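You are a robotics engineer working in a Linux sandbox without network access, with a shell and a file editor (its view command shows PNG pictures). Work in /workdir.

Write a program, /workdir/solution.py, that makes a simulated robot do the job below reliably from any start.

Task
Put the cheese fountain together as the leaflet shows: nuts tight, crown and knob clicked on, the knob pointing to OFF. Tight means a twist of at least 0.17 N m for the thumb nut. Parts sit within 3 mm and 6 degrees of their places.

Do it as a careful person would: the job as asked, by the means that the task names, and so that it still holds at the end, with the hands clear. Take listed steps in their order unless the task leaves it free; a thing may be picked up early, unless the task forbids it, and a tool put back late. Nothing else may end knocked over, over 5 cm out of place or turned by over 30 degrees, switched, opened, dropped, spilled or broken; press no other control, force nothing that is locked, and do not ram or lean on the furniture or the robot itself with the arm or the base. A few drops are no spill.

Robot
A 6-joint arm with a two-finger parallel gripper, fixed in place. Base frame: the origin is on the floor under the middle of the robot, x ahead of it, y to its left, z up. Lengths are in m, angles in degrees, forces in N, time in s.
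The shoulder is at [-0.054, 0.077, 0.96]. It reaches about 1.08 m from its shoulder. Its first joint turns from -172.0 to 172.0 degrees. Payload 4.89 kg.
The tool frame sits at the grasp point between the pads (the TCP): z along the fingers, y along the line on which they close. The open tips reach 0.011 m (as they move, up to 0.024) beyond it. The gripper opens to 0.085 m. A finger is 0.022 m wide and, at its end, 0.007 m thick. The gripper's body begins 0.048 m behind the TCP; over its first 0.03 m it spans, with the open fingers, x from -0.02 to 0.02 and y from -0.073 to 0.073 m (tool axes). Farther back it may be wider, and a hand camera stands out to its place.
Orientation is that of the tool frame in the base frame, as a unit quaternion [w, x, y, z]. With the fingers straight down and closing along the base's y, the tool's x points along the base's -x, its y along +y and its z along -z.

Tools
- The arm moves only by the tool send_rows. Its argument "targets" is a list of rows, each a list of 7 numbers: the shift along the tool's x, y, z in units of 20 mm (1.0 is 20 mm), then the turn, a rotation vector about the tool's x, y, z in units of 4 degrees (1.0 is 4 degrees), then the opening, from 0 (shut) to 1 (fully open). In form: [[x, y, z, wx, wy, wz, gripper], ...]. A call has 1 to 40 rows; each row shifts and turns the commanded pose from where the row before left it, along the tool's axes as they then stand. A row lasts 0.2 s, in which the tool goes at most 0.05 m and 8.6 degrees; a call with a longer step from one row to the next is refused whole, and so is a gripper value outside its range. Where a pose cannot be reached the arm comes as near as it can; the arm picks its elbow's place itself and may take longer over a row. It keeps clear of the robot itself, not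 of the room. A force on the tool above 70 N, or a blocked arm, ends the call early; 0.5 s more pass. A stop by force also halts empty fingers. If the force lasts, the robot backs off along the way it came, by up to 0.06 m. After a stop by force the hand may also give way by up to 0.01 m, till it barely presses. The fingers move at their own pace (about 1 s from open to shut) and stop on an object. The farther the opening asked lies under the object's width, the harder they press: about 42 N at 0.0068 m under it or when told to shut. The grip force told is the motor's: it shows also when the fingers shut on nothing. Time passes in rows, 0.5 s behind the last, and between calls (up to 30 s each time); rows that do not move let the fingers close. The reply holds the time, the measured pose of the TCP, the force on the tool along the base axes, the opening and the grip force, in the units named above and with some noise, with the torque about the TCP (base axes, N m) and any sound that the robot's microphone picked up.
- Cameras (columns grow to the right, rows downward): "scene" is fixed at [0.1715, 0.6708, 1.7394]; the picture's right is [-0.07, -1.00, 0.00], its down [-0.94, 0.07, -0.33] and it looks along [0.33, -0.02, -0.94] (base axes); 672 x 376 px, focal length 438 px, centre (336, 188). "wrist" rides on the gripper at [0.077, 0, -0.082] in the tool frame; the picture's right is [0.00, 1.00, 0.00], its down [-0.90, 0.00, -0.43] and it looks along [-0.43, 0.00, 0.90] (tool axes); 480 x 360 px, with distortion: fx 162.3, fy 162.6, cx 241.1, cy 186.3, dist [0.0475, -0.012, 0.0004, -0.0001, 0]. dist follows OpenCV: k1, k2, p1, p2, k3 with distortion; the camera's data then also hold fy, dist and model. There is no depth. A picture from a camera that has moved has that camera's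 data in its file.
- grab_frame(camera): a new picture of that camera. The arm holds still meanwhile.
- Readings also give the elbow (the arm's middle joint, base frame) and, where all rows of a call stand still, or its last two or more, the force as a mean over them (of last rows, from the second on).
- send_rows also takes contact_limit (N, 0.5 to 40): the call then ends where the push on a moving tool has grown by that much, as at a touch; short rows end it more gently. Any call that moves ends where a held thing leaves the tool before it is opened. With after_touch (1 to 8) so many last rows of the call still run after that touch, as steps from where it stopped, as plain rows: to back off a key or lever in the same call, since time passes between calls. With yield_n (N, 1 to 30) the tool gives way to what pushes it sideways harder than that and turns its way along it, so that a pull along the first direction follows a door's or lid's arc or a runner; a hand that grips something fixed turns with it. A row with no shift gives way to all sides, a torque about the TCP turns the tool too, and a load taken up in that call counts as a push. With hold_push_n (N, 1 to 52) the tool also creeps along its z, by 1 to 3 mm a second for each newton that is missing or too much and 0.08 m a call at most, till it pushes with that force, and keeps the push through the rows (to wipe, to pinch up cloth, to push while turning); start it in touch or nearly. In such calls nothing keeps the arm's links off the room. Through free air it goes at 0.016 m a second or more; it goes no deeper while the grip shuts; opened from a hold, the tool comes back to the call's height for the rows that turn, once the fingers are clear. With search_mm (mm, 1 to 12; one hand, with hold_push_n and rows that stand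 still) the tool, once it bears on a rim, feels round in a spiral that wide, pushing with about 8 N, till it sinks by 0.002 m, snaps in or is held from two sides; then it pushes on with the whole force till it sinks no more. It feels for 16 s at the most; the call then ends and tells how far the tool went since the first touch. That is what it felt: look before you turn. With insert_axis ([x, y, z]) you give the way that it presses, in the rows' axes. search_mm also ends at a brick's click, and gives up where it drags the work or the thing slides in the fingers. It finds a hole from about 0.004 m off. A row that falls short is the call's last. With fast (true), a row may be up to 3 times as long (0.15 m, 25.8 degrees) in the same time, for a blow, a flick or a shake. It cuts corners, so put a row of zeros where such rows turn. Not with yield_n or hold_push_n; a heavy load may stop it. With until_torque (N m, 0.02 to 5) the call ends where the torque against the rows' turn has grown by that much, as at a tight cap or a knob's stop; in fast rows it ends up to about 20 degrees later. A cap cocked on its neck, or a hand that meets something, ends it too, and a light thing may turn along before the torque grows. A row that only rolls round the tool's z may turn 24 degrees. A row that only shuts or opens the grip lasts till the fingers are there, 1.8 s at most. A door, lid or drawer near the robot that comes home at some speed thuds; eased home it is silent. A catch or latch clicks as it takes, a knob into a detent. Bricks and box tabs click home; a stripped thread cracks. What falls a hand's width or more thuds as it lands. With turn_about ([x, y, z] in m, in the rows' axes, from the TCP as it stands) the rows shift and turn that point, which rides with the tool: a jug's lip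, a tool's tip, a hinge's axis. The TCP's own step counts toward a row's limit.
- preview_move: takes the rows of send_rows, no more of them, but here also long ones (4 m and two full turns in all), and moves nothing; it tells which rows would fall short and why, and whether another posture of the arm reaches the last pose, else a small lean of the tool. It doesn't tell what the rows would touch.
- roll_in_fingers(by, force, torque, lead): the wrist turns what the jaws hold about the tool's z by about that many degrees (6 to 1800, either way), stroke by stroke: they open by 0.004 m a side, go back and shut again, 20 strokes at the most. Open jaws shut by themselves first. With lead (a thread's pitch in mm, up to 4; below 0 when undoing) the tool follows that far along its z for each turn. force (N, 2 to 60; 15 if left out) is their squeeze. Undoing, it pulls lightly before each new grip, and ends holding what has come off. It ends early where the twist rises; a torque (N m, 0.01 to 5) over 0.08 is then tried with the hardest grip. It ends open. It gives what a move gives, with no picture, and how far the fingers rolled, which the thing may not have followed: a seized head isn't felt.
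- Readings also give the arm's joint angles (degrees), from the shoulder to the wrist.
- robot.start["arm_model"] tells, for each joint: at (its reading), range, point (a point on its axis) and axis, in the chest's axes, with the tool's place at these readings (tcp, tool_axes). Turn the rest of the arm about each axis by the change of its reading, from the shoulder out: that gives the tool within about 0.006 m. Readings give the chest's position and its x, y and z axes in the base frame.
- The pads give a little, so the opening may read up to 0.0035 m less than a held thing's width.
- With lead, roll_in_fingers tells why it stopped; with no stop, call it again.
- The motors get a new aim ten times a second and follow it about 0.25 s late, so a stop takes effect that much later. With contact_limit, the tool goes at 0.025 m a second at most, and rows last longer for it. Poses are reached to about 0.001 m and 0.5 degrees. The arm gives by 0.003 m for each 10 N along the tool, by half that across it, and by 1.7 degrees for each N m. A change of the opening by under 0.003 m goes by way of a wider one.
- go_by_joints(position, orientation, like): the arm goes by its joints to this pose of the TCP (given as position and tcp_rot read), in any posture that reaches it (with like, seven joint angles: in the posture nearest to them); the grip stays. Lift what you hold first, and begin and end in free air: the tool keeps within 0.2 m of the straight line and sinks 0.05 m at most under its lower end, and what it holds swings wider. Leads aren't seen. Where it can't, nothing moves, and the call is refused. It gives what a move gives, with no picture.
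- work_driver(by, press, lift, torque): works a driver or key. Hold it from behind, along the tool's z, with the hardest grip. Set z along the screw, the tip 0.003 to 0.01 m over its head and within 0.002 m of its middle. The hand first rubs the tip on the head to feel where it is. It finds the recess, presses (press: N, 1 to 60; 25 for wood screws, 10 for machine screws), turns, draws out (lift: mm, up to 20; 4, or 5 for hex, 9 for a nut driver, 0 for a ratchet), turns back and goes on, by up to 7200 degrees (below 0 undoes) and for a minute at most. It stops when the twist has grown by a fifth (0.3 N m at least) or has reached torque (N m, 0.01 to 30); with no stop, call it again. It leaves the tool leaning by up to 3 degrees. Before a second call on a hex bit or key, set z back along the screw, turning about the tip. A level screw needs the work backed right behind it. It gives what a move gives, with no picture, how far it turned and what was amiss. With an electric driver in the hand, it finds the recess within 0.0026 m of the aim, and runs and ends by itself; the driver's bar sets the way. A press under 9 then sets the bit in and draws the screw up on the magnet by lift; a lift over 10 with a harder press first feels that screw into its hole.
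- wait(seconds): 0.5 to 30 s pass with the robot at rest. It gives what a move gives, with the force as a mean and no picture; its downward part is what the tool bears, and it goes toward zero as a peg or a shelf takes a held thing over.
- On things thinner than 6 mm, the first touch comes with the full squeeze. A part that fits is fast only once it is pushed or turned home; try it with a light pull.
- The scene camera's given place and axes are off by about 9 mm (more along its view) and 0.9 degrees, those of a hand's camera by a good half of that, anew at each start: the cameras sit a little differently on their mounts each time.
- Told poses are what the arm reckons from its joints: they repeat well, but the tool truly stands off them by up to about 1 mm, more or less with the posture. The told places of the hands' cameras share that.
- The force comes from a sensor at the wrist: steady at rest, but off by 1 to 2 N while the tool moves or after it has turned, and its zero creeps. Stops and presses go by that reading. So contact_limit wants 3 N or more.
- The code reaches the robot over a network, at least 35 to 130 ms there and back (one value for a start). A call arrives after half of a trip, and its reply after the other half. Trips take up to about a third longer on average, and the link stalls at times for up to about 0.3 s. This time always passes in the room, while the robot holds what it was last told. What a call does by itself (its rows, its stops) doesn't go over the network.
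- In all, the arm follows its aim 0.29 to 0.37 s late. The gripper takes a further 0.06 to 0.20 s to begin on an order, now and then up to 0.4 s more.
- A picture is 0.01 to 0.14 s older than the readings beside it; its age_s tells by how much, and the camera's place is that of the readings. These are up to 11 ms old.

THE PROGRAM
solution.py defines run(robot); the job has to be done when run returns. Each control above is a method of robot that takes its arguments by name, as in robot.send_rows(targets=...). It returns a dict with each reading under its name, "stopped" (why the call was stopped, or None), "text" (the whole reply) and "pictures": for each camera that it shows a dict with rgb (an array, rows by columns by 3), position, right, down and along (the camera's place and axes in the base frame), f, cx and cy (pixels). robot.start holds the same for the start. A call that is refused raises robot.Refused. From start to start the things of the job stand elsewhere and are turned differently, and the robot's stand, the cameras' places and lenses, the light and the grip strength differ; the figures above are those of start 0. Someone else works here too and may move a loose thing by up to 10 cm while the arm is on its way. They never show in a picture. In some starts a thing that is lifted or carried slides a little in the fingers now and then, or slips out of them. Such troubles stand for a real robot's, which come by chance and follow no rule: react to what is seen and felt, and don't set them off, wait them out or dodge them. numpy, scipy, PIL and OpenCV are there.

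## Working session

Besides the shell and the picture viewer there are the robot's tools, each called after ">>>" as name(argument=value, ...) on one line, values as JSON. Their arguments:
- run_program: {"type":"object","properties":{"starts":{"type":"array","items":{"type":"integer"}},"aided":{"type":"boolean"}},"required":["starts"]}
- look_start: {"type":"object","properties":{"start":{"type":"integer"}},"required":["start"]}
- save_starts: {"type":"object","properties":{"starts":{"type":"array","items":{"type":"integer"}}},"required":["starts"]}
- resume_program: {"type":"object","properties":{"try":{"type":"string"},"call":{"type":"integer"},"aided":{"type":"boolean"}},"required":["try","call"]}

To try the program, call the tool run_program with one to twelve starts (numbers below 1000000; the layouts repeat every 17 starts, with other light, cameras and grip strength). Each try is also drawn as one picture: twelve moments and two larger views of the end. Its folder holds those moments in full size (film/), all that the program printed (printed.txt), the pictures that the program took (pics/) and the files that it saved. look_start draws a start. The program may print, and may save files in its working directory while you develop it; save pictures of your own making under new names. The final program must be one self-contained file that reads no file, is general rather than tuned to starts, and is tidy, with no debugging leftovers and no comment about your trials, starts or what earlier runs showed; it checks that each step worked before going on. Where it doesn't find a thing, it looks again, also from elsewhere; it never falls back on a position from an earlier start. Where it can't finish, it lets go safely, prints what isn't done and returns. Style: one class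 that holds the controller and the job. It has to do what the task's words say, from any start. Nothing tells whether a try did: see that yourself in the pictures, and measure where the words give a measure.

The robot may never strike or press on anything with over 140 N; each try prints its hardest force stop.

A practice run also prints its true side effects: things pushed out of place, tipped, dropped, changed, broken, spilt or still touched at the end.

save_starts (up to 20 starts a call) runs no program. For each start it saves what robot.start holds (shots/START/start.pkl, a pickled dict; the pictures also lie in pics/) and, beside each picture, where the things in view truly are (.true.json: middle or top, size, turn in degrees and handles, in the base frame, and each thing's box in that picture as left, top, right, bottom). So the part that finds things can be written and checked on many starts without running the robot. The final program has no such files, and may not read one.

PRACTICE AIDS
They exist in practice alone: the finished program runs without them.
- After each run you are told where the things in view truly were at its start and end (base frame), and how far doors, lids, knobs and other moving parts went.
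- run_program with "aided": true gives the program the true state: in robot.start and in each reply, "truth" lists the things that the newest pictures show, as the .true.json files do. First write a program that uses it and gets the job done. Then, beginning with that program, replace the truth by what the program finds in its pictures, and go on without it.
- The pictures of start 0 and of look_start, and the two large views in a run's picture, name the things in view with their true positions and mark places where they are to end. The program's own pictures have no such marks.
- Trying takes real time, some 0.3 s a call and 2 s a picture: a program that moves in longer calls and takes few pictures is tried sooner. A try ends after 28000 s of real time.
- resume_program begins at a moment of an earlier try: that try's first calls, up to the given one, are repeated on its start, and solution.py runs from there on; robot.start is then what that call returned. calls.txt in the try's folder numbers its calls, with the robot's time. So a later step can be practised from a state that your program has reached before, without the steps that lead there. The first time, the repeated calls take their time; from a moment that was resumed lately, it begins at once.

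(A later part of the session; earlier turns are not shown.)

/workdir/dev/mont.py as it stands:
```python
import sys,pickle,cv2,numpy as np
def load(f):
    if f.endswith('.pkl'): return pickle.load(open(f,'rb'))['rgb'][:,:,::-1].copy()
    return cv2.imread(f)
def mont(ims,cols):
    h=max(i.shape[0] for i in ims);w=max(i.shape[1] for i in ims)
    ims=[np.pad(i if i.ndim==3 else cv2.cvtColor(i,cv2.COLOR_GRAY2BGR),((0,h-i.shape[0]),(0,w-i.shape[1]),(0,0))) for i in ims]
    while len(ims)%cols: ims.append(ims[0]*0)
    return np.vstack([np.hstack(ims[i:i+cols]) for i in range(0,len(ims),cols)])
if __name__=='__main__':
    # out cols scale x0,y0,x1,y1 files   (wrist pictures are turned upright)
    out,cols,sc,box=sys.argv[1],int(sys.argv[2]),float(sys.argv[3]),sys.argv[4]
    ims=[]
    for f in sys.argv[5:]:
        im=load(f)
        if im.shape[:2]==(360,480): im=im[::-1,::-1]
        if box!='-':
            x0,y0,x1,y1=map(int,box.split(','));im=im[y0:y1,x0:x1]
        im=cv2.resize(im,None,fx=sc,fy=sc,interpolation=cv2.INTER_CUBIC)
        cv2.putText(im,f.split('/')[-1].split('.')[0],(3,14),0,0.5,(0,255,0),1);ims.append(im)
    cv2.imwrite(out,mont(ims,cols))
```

```bash
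cd /workdir/dev; sed -n 331,600p p6_job.py; cat harness.py x8.py build.py; cat L S D
```

```text
        def check():
            views.append(self.look())
            if not (self.confirm(name, views[-1:]) and self.confirm(name, views)):
                raise RuntimeError(f"the {name} is not where it was")

        self.travel(shifted(goal(), how.rise * UP), how.opening)
        check()
        if not self.slide(goal(), contact_limit=4):
            short = self.tool.place[2] - goal().place[2]
            if short > 0.003:
                raise RuntimeError(f"the hand met something near the {name}")
            grasp = shifted(grasp, (short + MM) * UP)
        check()
        if np.linalg.norm(goal().place - self.tool.place) > MM:
            self.slide(shifted(self.aim, goal().place - self.tool.place))
        self.set_opening(how.width + 0.004, 0)
        if abs(self.width - how.width) > 0.004:
            self.set_opening(how.opening)
            raise RuntimeError(f"the fingers missed the {name}")
        self.stood = self.things.pop(name)
        self.held, self.in_hand = name, seen_from(self.tool, self.stood)
        self.in_hand.place[1] = 0
        self.slide(shifted(self.aim, LIFT * UP))
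        self.see_held(self.look())
        return self.stood

    def put_down(self, at):
        self.travel(self.tool_at(shifted(at, LIFT * UP)))
        self.see_held(self.look())
        self.slide(self.tool_at(shifted(at, 0.006 * UP)), contact_limit=5)
        self.sink(0.012)
        self.let_go()

    def let_go(self):
        """Opens the fingers and lifts the hand off the part."""
        name, how, width = self.held, GRIPS[kind_of(self.held)], self.width
        self.held, self.things[name] = None, self.part()
        self.set_opening(width + how.opening - how.width)
        if self.width < width + 0.004:
            raise RuntimeError(f"the fingers do not come off the {name}")
        self.slide(shifted(self.aim, how.rise * UP))

    # ------------------------------------------------------------ fitting

    def plan_mounting(self, name):
        """The held part's yaw against its seat."""
        tools = {spin: self.tool_at(spun(self.seat_of(name), spin)) for spin in range(0, 360, PERIODS.get(name, 6))}
        merits = self.merits(name, tools, SEATS[name].entry + APPROACH / 2)
        if not merits:
            raise RuntimeError(f"the hand has no room at the seat of the {name}")
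        return max(merits, key=merits.get)

    def bring(self, name):
        """Carries the held part to just over the mouth of its seat."""
        where, spin, views = SEATS[name], self.plan_mounting(name), []

        def over(height):
            return self.tool_at(spun(shifted(self.seat_of(name), height * UP), spin))

        def check():
            views.append(self.look())
            self.see_held(views[-1])
            return self.see_seat(name, views)

        self.travel(over(where.entry + APPROACH))
        if not check() and name != "tower":  # the tower's plate hides the bowl from up there
            raise RuntimeError("the fountain is not where it was")
        self.slide(over(where.entry + 0.005), contact_limit=5)
        if where.entry > where.mouth:
            self.slide(over(where.mouth + 0.005), contact_limit=5)
        if not check():
            raise RuntimeError("the fountain is not where it was")
        self.slide(over(where.mouth + 0.003), contact_limit=5)

    def centre_on(self, place):
        for _ in range(2):
            miss = (place - self.part().place) * [1, 1, 0]
            if np.abs(miss).max() < 0.6 * MM:
                break
            self.send([shifted(self.aim, 0.8 * miss * (np.abs(miss) > 0.6 * MM))])

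    def sink(self, depth, limit=4):
        count = int(np.ceil(depth / 0.002))
        return self.send([shifted(self.aim, -depth * (k + 1) / count * UP) for k in range(count)], contact_limit=limit)

    def insert(self, name):
        """Lowers the held part onto its seat, feeling round for the way in where it catches."""
        goal = self.seat_of(name).place + THREAD_LENGTH * UP * (kind_of(name) == "nut")
        offsets = [radius * MM * heading(yaw + yaw_of(self.tool))
                   for radius, step in ((0, 360), (1.1, 90), (2.2, 45)) for yaw in range(0, 360, step)]
        self.snapped = False
        for offset in offsets:
            self.centre_on(goal + offset)
            for push in (6, 8, 11, 14):
                before = self.part().place[2] - goal[2]
                inside = before < SEATS[name].mouth / 2
                self.sink(max(before, 0) + 0.006, push if inside else 6)
                height = self.part().place[2] - goal[2]
                if self.snapped if name in SNAP_FITS else height < 0.0025:
                    return
                if height < -0.003:
                    raise RuntimeError(f"the {name} went past its seat")
                if before - height < 0.5 * MM and not inside:
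                    break
                self.send([self.tool])
            self.send([shifted(self.tool, 0.002 * UP)])
        raise RuntimeError(f"the {name} does not go onto its seat")

    def see_seated(self, name):
        """Measures a part that has just been let go on its seat."""
        views = [self.look()]
        at = fit(SHAPES[kind_of(name)], self.things[name], views, (1, 1, 1, 1, 1, name == "tower"), self.screens(name))
        if at.score < (0.1 if name == "auger" else 0.27):
            raise RuntimeError(f"the {name} is not seen on its seat")
        self.things[name] = with_pointer(at, views) if name == "knob" else at

    def is_seated(self, name):
        if name not in self.things:
            return False
        at = seen_from(self.seat_of(name), self.things[name])
        return (np.linalg.norm(at.place[:2]) < 0.003 and tilt_of(at) < 4
                and -0.004 < at.place[2] < 0.003 + THREAD_LENGTH * (kind_of(name) == "nut")
                and abs(wrap(yaw_of(at), PERIODS.get(name, 1))) < 4.5 and (self.snapped or name not in SNAP_FITS))

    # ------------------------------------------------------------ the nuts

    def round_nut(self, name, yaw):
        return shifted(hold(name, yaw, GRIPS["nut"].pitches[0]), self.things[name].place)

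    def stroke_range(self, name):
        """The highest and the lowest yaw between which the hand can turn round a nut on its stud."""
        balls, free = hand_balls(GRIPS["nut"].opening), []
        down = self.seat_of(name).place - self.things[name].place
        for yaw in bearing_of(self.things["base"].place - self.things[name].place) + np.arange(-90, 91, 3):
            tool = shifted(self.round_nut(name, yaw), down)
            if reachable(shifted(tool, 0.01 * UP)) and self.clearance([tool], balls[balls[:, 2] < 0.005], [name]) > 0.004:
                free.append(yaw)
        longest = max(np.split(free, np.flatnonzero(np.diff(free) > 4) + 1), key=len)
        if len(longest) < 10:
            raise RuntimeError(f"the hand has no room to turn {name}")
        return longest[-1], longest[0]

    def arc(self, name, last):
        """Poses of the hand on its way round a nut to a yaw."""
        change = wrap(last - yaw_of(self.aim))
        count = max(1, int(np.ceil(abs(change) / 8)))
        pace = np.r_[0.5, np.ones(count - 1), 0.5]
        return [self.round_nut(name, last - (1 - share) * change) for share in np.cumsum(pace) / count]

    def regrip(self, name, yaw, opening):
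        path = [self.aim, *self.arc(name, yaw)]
        if not self.send(path + path[-1:] * 2, [NUT_FREE] * (len(path) + 1) + [opening]):
            raise RuntimeError(f"the hand was stopped at {name}")
        if abs(self.width - GRIPS["nut"].width) > 0.0022:
            raise RuntimeError(f"the fingers missed {name}")

    def twist(self, name):
        """The mean torque reading about a nut's axis."""
        readings = []
        for _ in range(10):
            self.send([self.aim])
            lever = self.tool.place - self.things[name].place
            readings.append(self.reply["wrist_torque"][2] + np.cross(lever, self.reply["force"])[2])
        return np.mean(readings)

    def see_nut(self, name):
        self.set_opening(GRIPS["nut"].opening)
        at = fit(SHAPES["nut"], pose(self.things[name].place), [self.look()], (1.5, 1.5, 0.7, 0, 0, 0))
        if at.score < 0.2:
            raise RuntimeError(f"{name} is not seen on its stud")
        self.things[name] = at

    def run_down(self, name, high, low):
        """Turns a nut lightly, stroke by stroke, until it meets the tower's plate."""
        strokes = max(2, round(300 / (high - low)))
        for _ in range(12):
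            for _ in range(strokes):
                self.regrip(name, high, NUT_LIGHT)
                if not self.send(self.arc(name, low), until_torque=0.12):
                    return
                self.things[name] = shifted(self.things[name], (low - high) / 360 * THREAD_LEAD * UP)
            self.see_nut(name)
        raise RuntimeError(f"{name} does not run down its stud")

    def draw_tight(self, name, high):
        """Turns a nut on in short, firm strokes while its twist grows; tells whether it came tight."""
        angle = 24
        for _ in range(5):
            self.regrip(name, high, 0)
            self.send(self.arc(name, high - angle))
            gripped = self.twist(name)
            self.set_opening(NUT_FREE)
            twist = gripped - self.twist(name)
            if not 0.06 < twist < TIGHT_TWIST:
                return twist >= TIGHT_TWIST
            angle = min(24, 7 + 140 * (TIGHT_TWIST - twist))
        return twist > 0.2

    def screw_down(self, name):
        high, low = self.stroke_range(name)
        tools = {yaw: self.round_nut(name, yaw) for yaw in np.arange(low, high, 6)}
        merits = self.merits(name, tools, 0.025)
        if not merits:
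            raise RuntimeError(f"the hand has no room at {name}")
        entry = max(merits, key=merits.get)
        self.travel(shifted(tools[entry], 0.025 * UP), GRIPS["nut"].opening)
        self.see_nut(name)
        if not self.slide(self.round_nut(name, entry), contact_limit=4):
            raise RuntimeError(f"the hand met something near {name}")
        for _ in range(6):
            self.run_down(name, high, low)
            tight = self.draw_tight(name, high)
            self.send(self.arc(name, entry))
            self.see_nut(name)
            if tight:
                break
        self.slide(shifted(self.aim, 0.025 * UP))
        self.see_fountain([self.look()])
        if not tight or self.things[name].place[2] > self.seat_of(name).place[2] + 0.003:
            raise RuntimeError(f"{name} does not draw tight on the plate")

    # ------------------------------------------------------------ the whole

    def stand_back(self):
        """Puts a held part back where it stood, and takes the hand up off the work."""
        if self.held:
            self.see_held(self.look())
            self.put_down(self.stood)
        else:
            self.set_opening(min(FULL_OPENING, max(self.opening, self.width + 0.008)))
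            self.slide(within_reach(shifted(self.aim, 0.05 * UP)), contact_limit=15)

    def mount(self, name):
        """Does one step of the leaflet, looking round and starting afresh after any trouble."""
        for attempt in range(ATTEMPTS):
            try:
                if attempt:
                    self.stand_back()
                    self.look_round()
                if not self.is_seated(name):
                    self.fetch(name)
                    self.bring(name)
                    self.insert(name)
                    self.let_go()
                    self.see_seated(name)
                if not self.is_seated(name):
                    raise RuntimeError(f"the {name} does not sit right")
                if kind_of(name) == "nut":
                    self.screw_down(name)
                self.done.append(name)
                return True
            except (RuntimeError, self.robot.Refused) as trouble:
                self.report(name, trouble)
        return False

    def report(self, name, trouble):
        print(f"{name}: {trouble}")

    def build(self):
        self.survey()
        all(self.mount(name) for name in SEATS)
        self.stand_back()
        self.travel(self.lookouts()[0])
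        missing = [name for name in SEATS if name not in self.done]
        print("Not done: " + ", ".join(missing) if missing else "The fountain is together.")


def run(robot):
    FountainBuilder(robot).build()


import pickle,base64,re,time,traceback,sys
np.set_printoptions(precision=2,suppress=True,linewidth=200)
LOG=[];REC={'views':{},'fits':[],'states':{}};CALL=[0]
def log(*a): LOG.append(' '.join(str(x) for x in a))
def ps(at): return '%s t%s y%.1f'%(np.round(at.place*1000,1),np.round(np.degrees(at.axes[:2,2]),1),yaw_of(at))+(' s%.2f'%at.score if hasattr(at,'score') else '')
class Spy:
    def __init__(s,r): s.r=r;s.start=r.start;s.Refused=r.Refused;s.truth=None
    def __getattr__(s,n):
        def f(**k):
            o=getattr(s.r,n)(**k);CALL[0]+=1
            fr=sys._getframe(1);names=[]
            while fr and len(names)<4 and fr.f_code.co_name!='run': names.append(fr.f_code.co_name);fr=fr.f_back
            if o.get('truth'): s.truth=o['truth']
            if 'position' in o:
                log('#%d'%CALL[0],'%.0fs'%o['t'],'<'.join(x for x in names if x!='send'),len(k.get('targets',[])),{a:b for a,b in k.items() if a not in('targets','insert_axis')} or '',np.round(np.array(o['position'])*1000,1),'F',o.get('mean force',o['force']),'T',o['wrist_torque'],'w%.1f g%.0f'%(o['grip_width']*1000,o['grasp_force']),(o['stopped'] or '').replace('the force on the tool changed by as much as was asked','CONTACT').split('; the commanded')[0],{a:b for a,b in o.items() if a not in('stopped','text','t','position','tcp_rot','force','mean force','wrist_torque','grip_width','grasp_force','joint angles','truth','pictures','elbow','chest position','chest axes') and 'joints allow' not in a and 'stopped' not in a} or '')
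                REC.setdefault('text',{})[CALL[0]]=o['text']
            elif n=='grab_frame':
                REC.setdefault('truth',{})[CALL[0]]=o.get('truth')
            return o
        return f
_make_view=make_view
def make_view(p,*a):
    v=_make_view(p,*a);v.call=CALL[0];REC['views'][v.call]=v;return v
_fit=fit
def fit(form,at,views,*a,**k):
    r=_fit(form,at,views,*a,**k);who=sys._getframe(1).f_code.co_name
    kind=[n for n,f in SHAPES.items() if f is form]+['base']*(who=='see_fountain')
    if kind and who not in('search','candidates','<listcomp>','<genexpr>'):
        REC['fits'].append((kind[0],r.place,r.axes,[v.call for v in views],r.score,who));log('   fit',who,kind[0],[v.call for v in views],ps(r),'d',np.round((r.place-at.place)*1000,1))
    return r
KEEP=('aim','opening','correction','things','room','held','in_hand','stood','snapped','done','extra')
class Dev(FountainBuilder):
    def __init__(s,robot,state=None):
        super().__init__(Spy(robot));s.extra={}
        if state:
            n,d=pickle.loads(base64.b64decode(state));s.__dict__.update(d);CALL[0]=n
    def mark(s,name):
        REC['states'][name]=base64.b64encode(pickle.dumps((CALL[0],{k:getattr(s,k) for k in KEEP if hasattr(s,k)}))).decode();log('== MARK',name,CALL[0])
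    def tell(s,name):
        s.true({'large tier':'large','medium tier':'medium','small tier':'small'}.get(name,kind_of(name)),'fountain base')
    def true(s,*names):
        for t in s.robot.truth or []:
            if any(n in t['name'] for n in names): log('   TRUE',t['name'],t['centre'],'yaw',t['yaw'],'tilt',t['tilt'],t['foot_top_z'])
    def report(s,name,e):
        log('ERROR',name,e);print(name,e)
        if not isinstance(e,RuntimeError): log(traceback.format_exc())
        s.look();make_view(s.robot.grab_frame(camera='scene')['pictures']['scene']);s.tell(name);s.mark('error%d'%CALL[0])
    def see_held(s,v):
        a=s.in_hand;super().see_held(v);d=(s.in_hand.place-a.place)*1000;r=turn_vector(s.in_hand.axes@a.axes.T)
        if np.linalg.norm(d)>1.6 or np.linalg.norm(r)>2.5: log('SLID',s.held,v.call,np.round(d,1),np.round(r,1));s.tell(s.held)
    def look(s,*a):
        v=super().look(*a);v.drift=np.r_[(s.tool.place-s.aim.place)*1000,turn_vector(s.tool.axes@s.aim.axes.T)];return v
    def twist(s,n):
        t=super().twist(n);s.extra.setdefault('tw',[]).append(t)
        if len(s.extra['tw'])%2==0: log('TWIST',n,'%.2f'%(s.extra['tw'][-2]-t))
        return t
    def let_go(s):
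        log('LETGO',s.held,np.round(((s.part().place-s.seat_of(s.held).place)@turn(yaw_of(s.tool)*UP))*1000,1));super().let_go()
    def mount(s,name):
        s.mark('before '+name);r=super().mount(name);s.tell(name)
        if name in s.things: log('CHECK',name,r,'%.0fs'%s.reply['t'],ps(seen_from(s.seat_of(name),s.things[name])))
        return r
def run(robot):
    d=Dev(robot,STATE)
    try: experiment(d)
    except Exception: log(traceback.format_exc());print(traceback.format_exc()[-600:])
    d.mark('end')
    open('log.txt','w').write('\n'.join(LOG)+'\n')
    REC['views']={c:{k:(cv2.imencode('.png',x)[1] if k=='rgb' else cv2.imencode('.png',(x*255).astype(np.uint8))[1] if k=='clear' else x) for k,x in v.__dict__.items() if k not in('tone','grain')} for c,v in REC['views'].items()}
    pickle.dump(REC,open('rec.pkl','wb'))
def experiment(s):
    s.survey()
    for n,a in s.things.items(): log(n,ps(a))
    for name in SEATS:
        if not s.mount(name) and name in ('auger','tower'): break
    s.stand_back();s.travel(s.lookouts()[0])
# build.py experiment.py [run mark]
import sys,glob,pickle,base64,os
os.chdir(os.path.dirname(os.path.abspath(__file__)))
src=''.join(open(f).read() for f in sorted(glob.glob('p[0-9]_*.py')))
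if len(sys.argv)>1:
    st=None
    if len(sys.argv)>2:
        d=glob.glob('../runs/'+sys.argv[2]+('' if '_' in sys.argv[2] else '*'))[0];st=pickle.load(open(d+'/rec.pkl','rb'))['states'][sys.argv[3]];print('resume',d[8:],'call',pickle.loads(base64.b64decode(st))[0])
    src+=open('harness.py').read()+'STATE=%r\n'%st+open(sys.argv[1]).read()
compile(src,'solution.py','exec');open('../solution.py','w').write(src)
#!/bin/bash
# L run [from-pattern [to-pattern]]
d=/workdir/runs/$1; [ -d $d ] || d=$(ls -d /workdir/runs/$1* | head -1)
sed -e 's/<experiment//; s/  */ /g; s/\[ /[/g; s/ \]/]/g; s/, /,/g; s/contact_limit/cl/; s/stopped in row/row/' $d/log.txt | if [ -n "$2" ]; then sed -n "/$2/,/${3:-NOEND}/p"; else cat; fi | cut -c1-${W:-200}
#!/bin/bash
for d in /workdir/runs/$1_*; do echo "-- $(basename $d)"; W=${W:-110} /workdir/dev/L $(basename $d) | grep -E "^(${2:-ERROR|SLID|TWIST|CHECK})"; done
#!/bin/bash
cd /workdir/dev; export OMP_NUM_THREADS=1 OPENBLAS_NUM_THREADS=1; (python3 dry.py 0 1 2 3 4 5 6 7 8 > /tmp/a.txt 2>&1 &  python3 dry.py 9 10 11 12 13 14 15 16 > /tmp/b.txt 2>&1; wait); cat /tmp/a.txt /tmp/b.txt | cut -c1-330
```

View /workdir/start0/pics/000_scene.png

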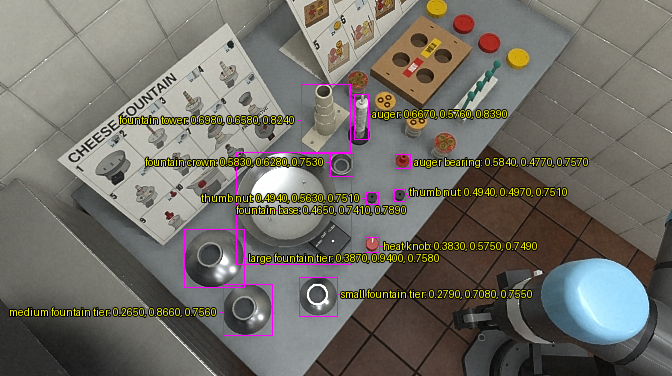

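```bash
cd /workdir; ls runs; ls runs/017_start5 | head -20; cat dev/lib.py; cat dev/dry.py dev/m9.py dev/show.py
```

```text
002_start0
003_start0
004_start0
005_start1
005_start10
005_start14
005_start15
005_start16
005_start3
005_start5
005_start8
006_start0
007_start0
008_start0
009_start0
010_start0
011_start0
012_start0
013_start0
014_start0
015_start1
015_start14
015_start2
015_start3
016_start3
017_start10
017_start4
017_start5
calls.txt
film
film.png
log.txt
pics
printed.txt
rec.pkl
solution.py
import glob,os,pickle,sys,time,json
_d=os.path.dirname(os.path.abspath(__file__))
for _f in sorted(glob.glob(_d+'/p[0-9]_*.py')): exec(compile(open(_f).read(),_f,'exec'))
from mont import mont
np.set_printoptions(precision=2,suppress=True,linewidth=200)
COR=np.array([-4.95,2.05,-3.5,-0.03,0.30,-0.60])
def V(n):
    p=pickle.load(open(f'{_d}/../runs/003_start0/{n}.pkl','rb'));v=make_view(p,COR); v.name=n
    m=np.max([pickle.load(open(f'{_d}/../runs/003_start0/{k}.pkl','rb'))['rgb'].mean(2) for k in('auger4','auger5','bowl1','auger1','small0','knob0')],0)
    v.clear=cv2.erode((m>85).astype(np.uint8)|(np.arange(360)<205)[:,None],np.ones((7,7))).astype(np.float32); return v
def draw(v,items,size=300,others=(),pad=8):
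    px=np.vstack([edges_in_view(f,a,v,others)[1] for f,a in items])
    if not len(px): return np.zeros((size,size,3),np.uint8)
    c=(px.max(0)+px.min(0))/2; h=(px.max(0)-px.min(0)).max()/2+pad; s=size/2/h
    if v.rgb.shape[0]==360: s=-s
    A=np.array([[s,0,size/2-s*c[0]],[0,s,size/2-s*c[1]]])
    im=cv2.warpAffine((255*(v.rgb[:,:,::-1]/255)**0.7).astype(np.uint8),A,(size,size),flags=cv2.INTER_CUBIC)
    for q in px@A[:,:2].T+A[:,2]: cv2.circle(im,tuple(int(x*16) for x in q),12,(0,255,0),-1,cv2.LINE_AA,4)
    cv2.putText(im,getattr(v,'name',''),(2,12),0,0.4,(0,255,255),1)
    return im
def fitshape(make,x0,at,views,slack,sd=2.0,its=6):
    "fit shape parameters together with the pose"
    x=np.array(x0,float); offsets=np.arange(-6,6.01,0.25); n=len(x)
    from scipy.spatial import cKDTree
    at=fit(make(x),at,views,slack)
    for width in [1.5,1.0]+[0.7]*its:
        S,L=[],[]
        for v in views:
            pts,px,al=edges_in_view(make(x),at,v,getattr(v,'others',()))
            if len(pts)<4: continue
            s,ac=edge_profiles(v,px,al,offsets); cols=[]
            for i in range(n):
                xx=x.copy();xx[i]+=0.2
                _,p2,a2=edges_in_view(make(xx),at,v,spacing=0.2); d,j=cKDTree(np.c_[p2,a2*5]).query(np.c_[px,al*5])
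                cols.append(np.where(d<1,((p2[j]-px)*ac).sum(1)/0.2,0))
            for m in [a*MM for a in np.eye(3)]+[np.cross(np.radians(a),pts-at.place) for a in np.eye(3)]:
                cols.append(((project(v,pts+0.1*m)-px)*ac).sum(1)*10)
            S.append(s);L.append(np.stack(cols,1))
        S=np.vstack(S);L=np.vstack(L);ch=np.zeros(n+6);st=np.r_[np.full(n,1/sd**2),1/np.maximum(slack,1e-3)**2]
        for _ in range(15):
            pull=S*np.exp(-0.5*((offsets-(L@ch)[:,None])/width)**2);m=pull.sum(1)+1e-9;W=L.T*m/(m+8*width)
            ch=np.linalg.solve(W@L+np.diag(st),W@(pull@offsets/m)-st*np.r_[x-x0,np.zeros(6)])
        x+=ch[:n];at=pose(at.place+ch[n:n+3]*MM,turn(ch[n+3:])@at.axes)
    at.score=match(make(x),at,views)
    return x,at
NAMES={'fountain base':'base','auger':'rest','fountain tower':'tower','large fountain tier':'large tier','medium fountain tier':'medium tier','small fountain tier':'small tier','auger bearing':'bearing','thumb nut':'nut','fountain crown':'crown','heat knob':'knob','hot dip cup':'cup','mild dip cup':'cup'}
def survey(s):
    D=pickle.load(open(f'{_d}/../runs/005_start{s}/survey.pkl','rb'));vs=[];T={}
    for p,pl,ax,tr in D:
        v=make_view(p);v.tool=pose(pl,ax);mask_hand(v,v.tool,0.085,0.009);vs.append(v)
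        for t in tr:
            if t['name'] in NAMES and t['centre'] not in [x['centre'] for x in T.setdefault(NAMES[t['name']],[])]: T[NAMES[t['name']]].append(t)
    c,n=calibrate(vs)
    for v in vs: correct_view(v,c);mask_hand(v,v.tool,0.085,0.003)
    return vs,T,c
def rec(run):
    d=glob.glob(f'{_d}/../runs/'+run+('' if '_' in run else '*'))[0];R=pickle.load(open(d+'/rec.pkl','rb'))
    for c,x in R['views'].items():
        v=SimpleNamespace(**{'carried':[],**x});v.rgb=cv2.imdecode(v.rgb,1);v.clear=cv2.imdecode(v.clear,0).astype(np.float32)/255;v.name=str(c)
        v.tone=cv2.GaussianBlur(np.log(v.rgb.astype(np.float32) + 40), (0, 0), 0.6);R['views'][c]=v
        v.carried=[(next(f for f in SHAPES.values() if f.lathes[0].profile.shape==o.lathes[0].profile.shape and np.allclose(f.lathes[0].profile,o.lathes[0].profile,atol=.002)),a) for o,a in v.carried]
    return R
from lib import *
def layout(st):
    T=json.load(open(f'../shots/{st}/pics/000_scene.true.json'))['things']
    s=FountainBuilder.__new__(FountainBuilder);s.things={};s.held=None;s.done=[];s.width=s.opening=.085;n=0
    for t in T:
        k=NAMES.get(t['name'])
        if not k or k=='cup': continue
        at=pose([*t['centre'][:2],.74],turn((t['yaw']+90)*UP))
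        if k=='base': at=s.room=shifted(at,0.0245*at.axes[:,0])
        if k=='nut': n+=1;k='nut %d'%n
        s.things[k]=at
        if k=='rest': s.things['auger']=shifted(at,REST_HEIGHT*UP)
    for i,(u,v) in enumerate([(-183,-350),(-97,-355),(-6,-347),(83,-352)]): s.things['cup %d'%i]=joined(s.room,pose([u*MM,v*MM,0]))
    s.aim=s.tool=joined(s.room,pose([-.16,0,.25],hand_axes(150,0)))
    return s
if __name__=='__main__':
  for st in map(int,sys.argv[1:]):
    s=layout(st);out=[];t0=time.time()
    def go(g):
        b=s.balls();P=s.route(g,b);s.aim=s.tool=g
        return s.clearance([at for a, b in zip(P, P[1:]) for at in line_poses(a, b, 0.015, 6)],b).min()*1000
    for name in SEATS:
        try:
          while 1:
            how=GRIPS[kind_of(name)];stand=name;stage='grasp'
            h,spin=s.plan_grasp(name);stood=s.things[name];g=joined(stood,h);yaw=yaw_of(g);pitch=round(180-tilt_of(g));s.width=how.opening
            c0=s.clearance([g],hand_balls(how.opening),[stand],False).min()*1000;stage='way'
            c1=go(shifted(g,how.rise*UP))
            s.held,s.in_hand,s.width=name,seen_from(g,stood),how.width;l=s.things.pop(stand)
            s.aim=s.tool=shifted(g,LIFT*UP)
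            if not spin: break
            stage='spin';at=pose(stood.place,turn(spin*UP)@stood.axes);c2=go(s.tool_at(shifted(at,LIFT*UP)));s.held=None;s.things[name]=at;out.append('SPIN%d(%d,%d|%.0f,%.0f)'%(spin,wrap(yaw-yaw_of(s.room)),pitch,c0,c2))
          stage='mount';sp=s.plan_mounting(name);at=s.seat_of(name);g=s.tool_at(joined(at,pose([0,0,0],turn(sp*UP))));stage='carry'
          c2=go(shifted(g,(SEATS[name].entry+APPROACH)*UP));c3=s.clearance([g],hand_balls(how.opening)).min()*1000
          s.things[name]=at;x='' if 'nut' not in name else ' R%d'%-np.diff(s.stroke_range(name))[0]
          if min(c0,c1,c2,c3)<7.5 or x or name in PERIODS: out.append('%s(%d>%d,%d|%.0f,%.0f,%.0f,%.0f%s)'%(name[:2],wrap(yaw-yaw_of(s.room)),wrap(yaw_of(g)-yaw_of(s.room)),pitch,c0,c1,c2,c3,x))
        except RuntimeError as e: out.append('%s FAIL %s'%(name,stage))
        s.held=None;s.things[name]=s.seat_of(name);s.done.append(name)
    print(st,*out,'%.0fs'%(time.time()-t0))
from lib import *
for st in map(int,sys.argv[1:]):
    vs,T,c=survey(st);t0=time.time()
    s=FountainBuilder.__new__(FountainBuilder);s.things={};s.held=None;s.done=[]
    t=T['base'][0];at=pose([*t['centre'][:2],.74],turn((t['yaw']+90)*UP));at=shifted(at,0.0245*at.axes[:,0])
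    s.room=s.things['base']=fit(SHAPES['base'],at,vs,(5,5,5,0,0,3));s.find_things(vs[:7]);print(st,list(s.things),time.time()-t0)
    print(s.see_fountain(vs[:7],.12));s.find_things(vs[:7]);print(len(s.things),time.time()-t0,s.is_seated('knob'))
# show.py run size cols call[:kind] ...   (no kind: whole picture)
from lib import *
R=rec(sys.argv[1]);size=int(sys.argv[2]);ims=[]
for a in sys.argv[4:]:
    c,*k=a.split(':');v=R['views'][int(c)]
    if k:
        it=[]
        for kk in k:
            f=[f for f in R['fits'] if f[0].startswith(kk) and int(c) in f[3]][-1];it.append((SHAPES[f[0]],pose(f[1],f[2])))
        ims.append(draw(v,it,size))
    else:
        im=(255*(v.rgb[:,:,::-1]/255)**0.8).astype(np.uint8)
        if im.shape[0]==360: im=im[::-1,::-1]
        im=cv2.resize(im,None,fx=size/im.shape[0],fy=size/im.shape[0],interpolation=cv2.INTER_CUBIC);cv2.putText(im,c,(3,14),0,0.5,(0,255,255),1);ims.append(im)
cv2.imwrite(_d+'/../v/a.png' if '_d' in dir() else '/workdir/v/a.png',mont(ims,int(sys.argv[3])))
```

```bash
cd /workdir/dev; ./S 017 "ERROR|SLID"; ./S 015 "ERROR|SLID"; cat ../runs/017_start5/printed.txt | head -40
```

```text
-- 017_start10
ERROR nut 1 nut 1 does not draw tight on the plate
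ERROR nut 1 nut 1 does not draw tight on the plate
ERROR nut 1 nut 1 does not draw tight on the plate
ERROR nut 2 nut 2 does not draw tight on the plate
ERROR nut 2 nut 2 does not draw tight on the plate
ERROR nut 2 nut 2 does not draw tight on the plate
ERROR bearing the bearing is not where it was
-- 017_start4
ERROR nut 1 it slipped out of the fingers
ERROR nut 1 it slipped out of the fingers
ERROR nut 1 the nut 1 is nowhere to be seen
ERROR nut 2 nut 2 does not draw tight on the plate
ERROR nut 2 nut 2 does not draw tight on the plate
ERROR nut 2 nut 2 does not draw tight on the plate
ERROR medium tier the hand met something near the medium tier
-- 017_start5
SLID tower 45 [3.4 0.6 2.6] [1.3 -0.2 1.5]
ERROR nut 1 nut 1 does not draw tight on the plate
ERROR nut 1 nut 1 does not draw tight on the plate
ERROR nut 1 nut 1 does not draw tight on the plate
ERROR nut 2 nut 2 does not draw tight on the plate
ERROR nut 2 nut 2 does not draw tight on the plate
ERROR nut 2 nut 2 does not draw tight on the plate
ERROR small tier it slipped out of the fingers
ERROR small tier the small tier is nowhere to be seen
ERROR small tier the small tier is nowhere to be seen
ERROR knob the knob does not go onto its seat
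-- 015_start1
ERROR the crown does not click on
ERROR the knob does not click on
-- 015_start14
ERROR the crown does not click on
ERROR the hand met something near the bearing w a turn about the tool's z of: [170.0,-170.0]
ERROR the bearing is not where it was 0.08,0.03]
ERROR the bearing is not where it was 4,-0.09,0.02]
ERROR the knob does not click on
-- 015_start2
ERROR the medium tier is not where it was [-0.11,0.02,-0.04]
ERROR the crown does not click on
ERROR the hand was stopped on its way (row 13: the held thing left the tool; the commanded pose is now the mea
ERROR the knob does not click on
-- 015_start3
ERROR the crown slipped out of the fingers 2241,0.136,1.3281]
ERROR the crown is nowhere to be seen 23,0.18,-0.02]
ERROR the crown is nowhere to be seen .25,0.13,-0.01]
ERROR the bearing is not where it was ,-0.01,0.01]
ERROR the bearing is nowhere to be seen 05,0.05,0.02]
ERROR the bearing is nowhere to be seen 0.26,0.08,-0.02]
ERROR the knob does not click on
nut 1 nut 1 does not draw tight on the plate
nut 1 nut 1 does not draw tight on the plate
nut 1 nut 1 does not draw tight on the plate
nut 2 nut 2 does not draw tight on the plate
nut 2 nut 2 does not draw tight on the plate
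nut 2 nut 2 does not draw tight on the plate
small tier it slipped out of the fingers
small tier the small tier is nowhere to be seen
small tier the small tier is nowhere to be seen
knob the knob does not go onto its seat
```

```bash
cd /workdir/dev; for r in 015_start1 015_start14 015_start2 015_start3 017_start10 017_start4 017_start5; do echo "== $r"; W=170 ./L $r | grep -B4 -A4 "left the tool" | grep -v "^ fit"; done
```

```text
== 015_start1
== 015_start14
== 015_start2
 TRUE fountain base [0.471,0.757,0.789] yaw -43.0 tilt 0 [0.74,0.838]
 TRUE fountain crown [0.488,0.775,0.981] yaw 105.0 tilt 0 [0.968,0.994]
CHECK crown [2.2 5.1 -28.4] [489.8 780.8 939.5] t[-0.4 1.3] y-25.1 s0.10
== MARK crown 197
#198 408s travel<pick<fetch 20 [552.2 544.6 1029.] F [0.3,0.4,-0.1] T [-0.05,0.02,0.0] w27.1 g0 row 13: the held thing left the tool {'heard': 'pop,thud'}
ERROR the hand was stopped on its way (row 13: the held thing left the tool; the commanded pose is now the measured one) 1.351]
joints allow a turn about the tool's z of: [180.0,-160.0]
chest position: [-0.0,-0.0001,0.9601]
chest axes: [[1.0,-0.0002,-0.0001],[0.0002,1.0,0.0002],[0.0001,-0.0002,1.0]]
heard: pop,thud
row 13: the held thing left the tool; the commanded pose is now the measured one
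#199 410s experiment 0 {'seconds': 1} [551.9 545. 1028.8] F [0.13,0.65,-0.08] T [-0.08,0.04,0.0] w27.1 g0 
 TRUE fountain base [0.474,0.758,0.789] yaw -44.0 tilt 0 [0.74,0.838]
 TRUE auger bearing [0.561,0.538,0.757] yaw 129.0 tilt 0 [0.74,0.774]
 TRUE fountain base [0.474,0.758,0.789] yaw -44.0 tilt 0 [0.74,0.838]
== 015_start3
 TRUE fountain base [0.465,0.741,0.789] yaw -45.0 tilt 0 [0.74,0.838]
 TRUE fountain crown [0.589,0.601,0.788] yaw -48.0 tilt 0 [0.775,0.801]
== MARK crown held 152
#153 330s travel<bring 22 [585.1 598.1 1040.9] F [-0.5,0.3,0.0] T [-0.04,-0.08,-0.03] w0.0 g20 row 13: the held thing left the tool {'heard': 'thud,thud'}
ERROR the crown slipped out of the fingers 2241,0.136,1.3281]
joints allow a turn about the tool's z of: [180.0,-160.0]
chest position: [-0.0001,-0.0,0.9601]
chest axes: [[1.0,0.0,0.0001],[0.0,1.0,0.0],[-0.0001,0.0,1.0]]
heard: thud,thud
row 13: the held thing left the tool; the commanded pose is now the measured one
#154 331s experiment 0 {'seconds': 1} [585.2 598. 1040.9] F [-0.23,0.23,0.04] T [-0.05,-0.08,-0.03] w0.0 g20 {'heard': 'thud'}
 TRUE fountain base [0.465,0.741,0.789] yaw -45.0 tilt 0 [0.74,0.838]
 TRUE fountain crown [0.247,0.092,0.025] yaw -124.0 tilt 63 [-0.012,0.062]
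 TRUE fountain base [0.465,0.741,0.789] yaw -45.0 tilt 0 [0.74,0.838]
== 017_start10
== 017_start4
#71 150s slide<pick<fetch 2 [408.1 504.1 770.5] F [0.5,0.1,0.3] T [-0.03,0.09,0.02] w37.7 g0 
#72 151s set_opening<pick<fetch 2 [409.3 504. 770.5] F [0.6,0.09,0.69] T [-0.05,0.12,0.05] w23.9 g29 
#73 153s slide<pick<fetch 7 [409.3 503.9 800.4] F [0.5,-0.1,-0.8] T [0.07,0.03,0.0] w23.9 g29 
#75 156s travel<bring<mount 23 [409.7 505.2 900.3] F [0.9,0.6,-0.8] T [-0.03,0.08,0.01] w0.0 g23 row 7: the held thing left the tool 
ERROR nut 1 it slipped out of the fingers
 TRUE fountain base [0.465,0.741,0.789] yaw -45.0 tilt 0 [0.74,0.838]
 TRUE thumb nut [0.257,0.632,0.751] yaw -136.0 tilt 0 [0.74,0.762]
 TRUE thumb nut [0.416,0.513,0.751] yaw -57.0 tilt 0 [0.74,0.762]
--
#98 195s set_opening<pick<fetch 2 [408.8 502.4 770.5] F [-0.86,-0.6,-0.13] T [0.06,-0.07,-0.01] w23.1 g29 
#99 197s slide<pick<fetch 7 [408.2 502.4 799.8] F [0.2,-1.1,-1.1] T [0.18,-0.01,0.04] w23.1 g28 
#101 200s travel<bring<mount 23 [431. 540.2 900.3] F [-0.1,-0.4,-0.2] T [0.06,-0.05,-0.02] w0.0 g23 row 10: the held thing left the tool {'heard': 'thud,thud'}
ERROR nut 1 it slipped out of the fingers
 TRUE fountain base [0.465,0.741,0.789] yaw -45.0 tilt 0 [0.74,0.838]
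 TRUE thumb nut [0.257,0.632,0.751] yaw -136.0 tilt 0 [0.74,0.762]
== MARK error103 103
== 017_start5
#1396 1949s slide<pick<fetch 2 [243.9 601.7 785.3] F [0.6,-0.1,0.2] T [-0.02,0.08,0.03] w58.8 g0 
#1397 1952s set_opening<pick<fetch 2 [243.9 601.6 785.4] F [0.28,-0.2,0.13] T [-0.02,0.02,0.0] w44.8 g31 
#1398 1954s slide<pick<fetch 7 [243.9 601.8 815.2] F [0.1,0.3,-0.9] T [-0.01,0.01,-0.01] w44.4 g31 
#1400 1958s travel<bring<mount 20 [262.7 606.6 1077.3] F [-0.1,-0.9,1.6] T [-0.05,0.07,0.05] w0.0 g26 row 11: the held thing left the tool {'heard': 'thud'}
ERROR small tier it slipped out of the fingers
 TRUE fountain base [0.426,0.635,0.789] yaw -41.0 tilt 0 [0.74,0.838]
 TRUE small fountain tier [0.371,0.498,0.771] yaw -175.0 tilt 116 [0.716,0.825]
== MARK error1402 1402
```

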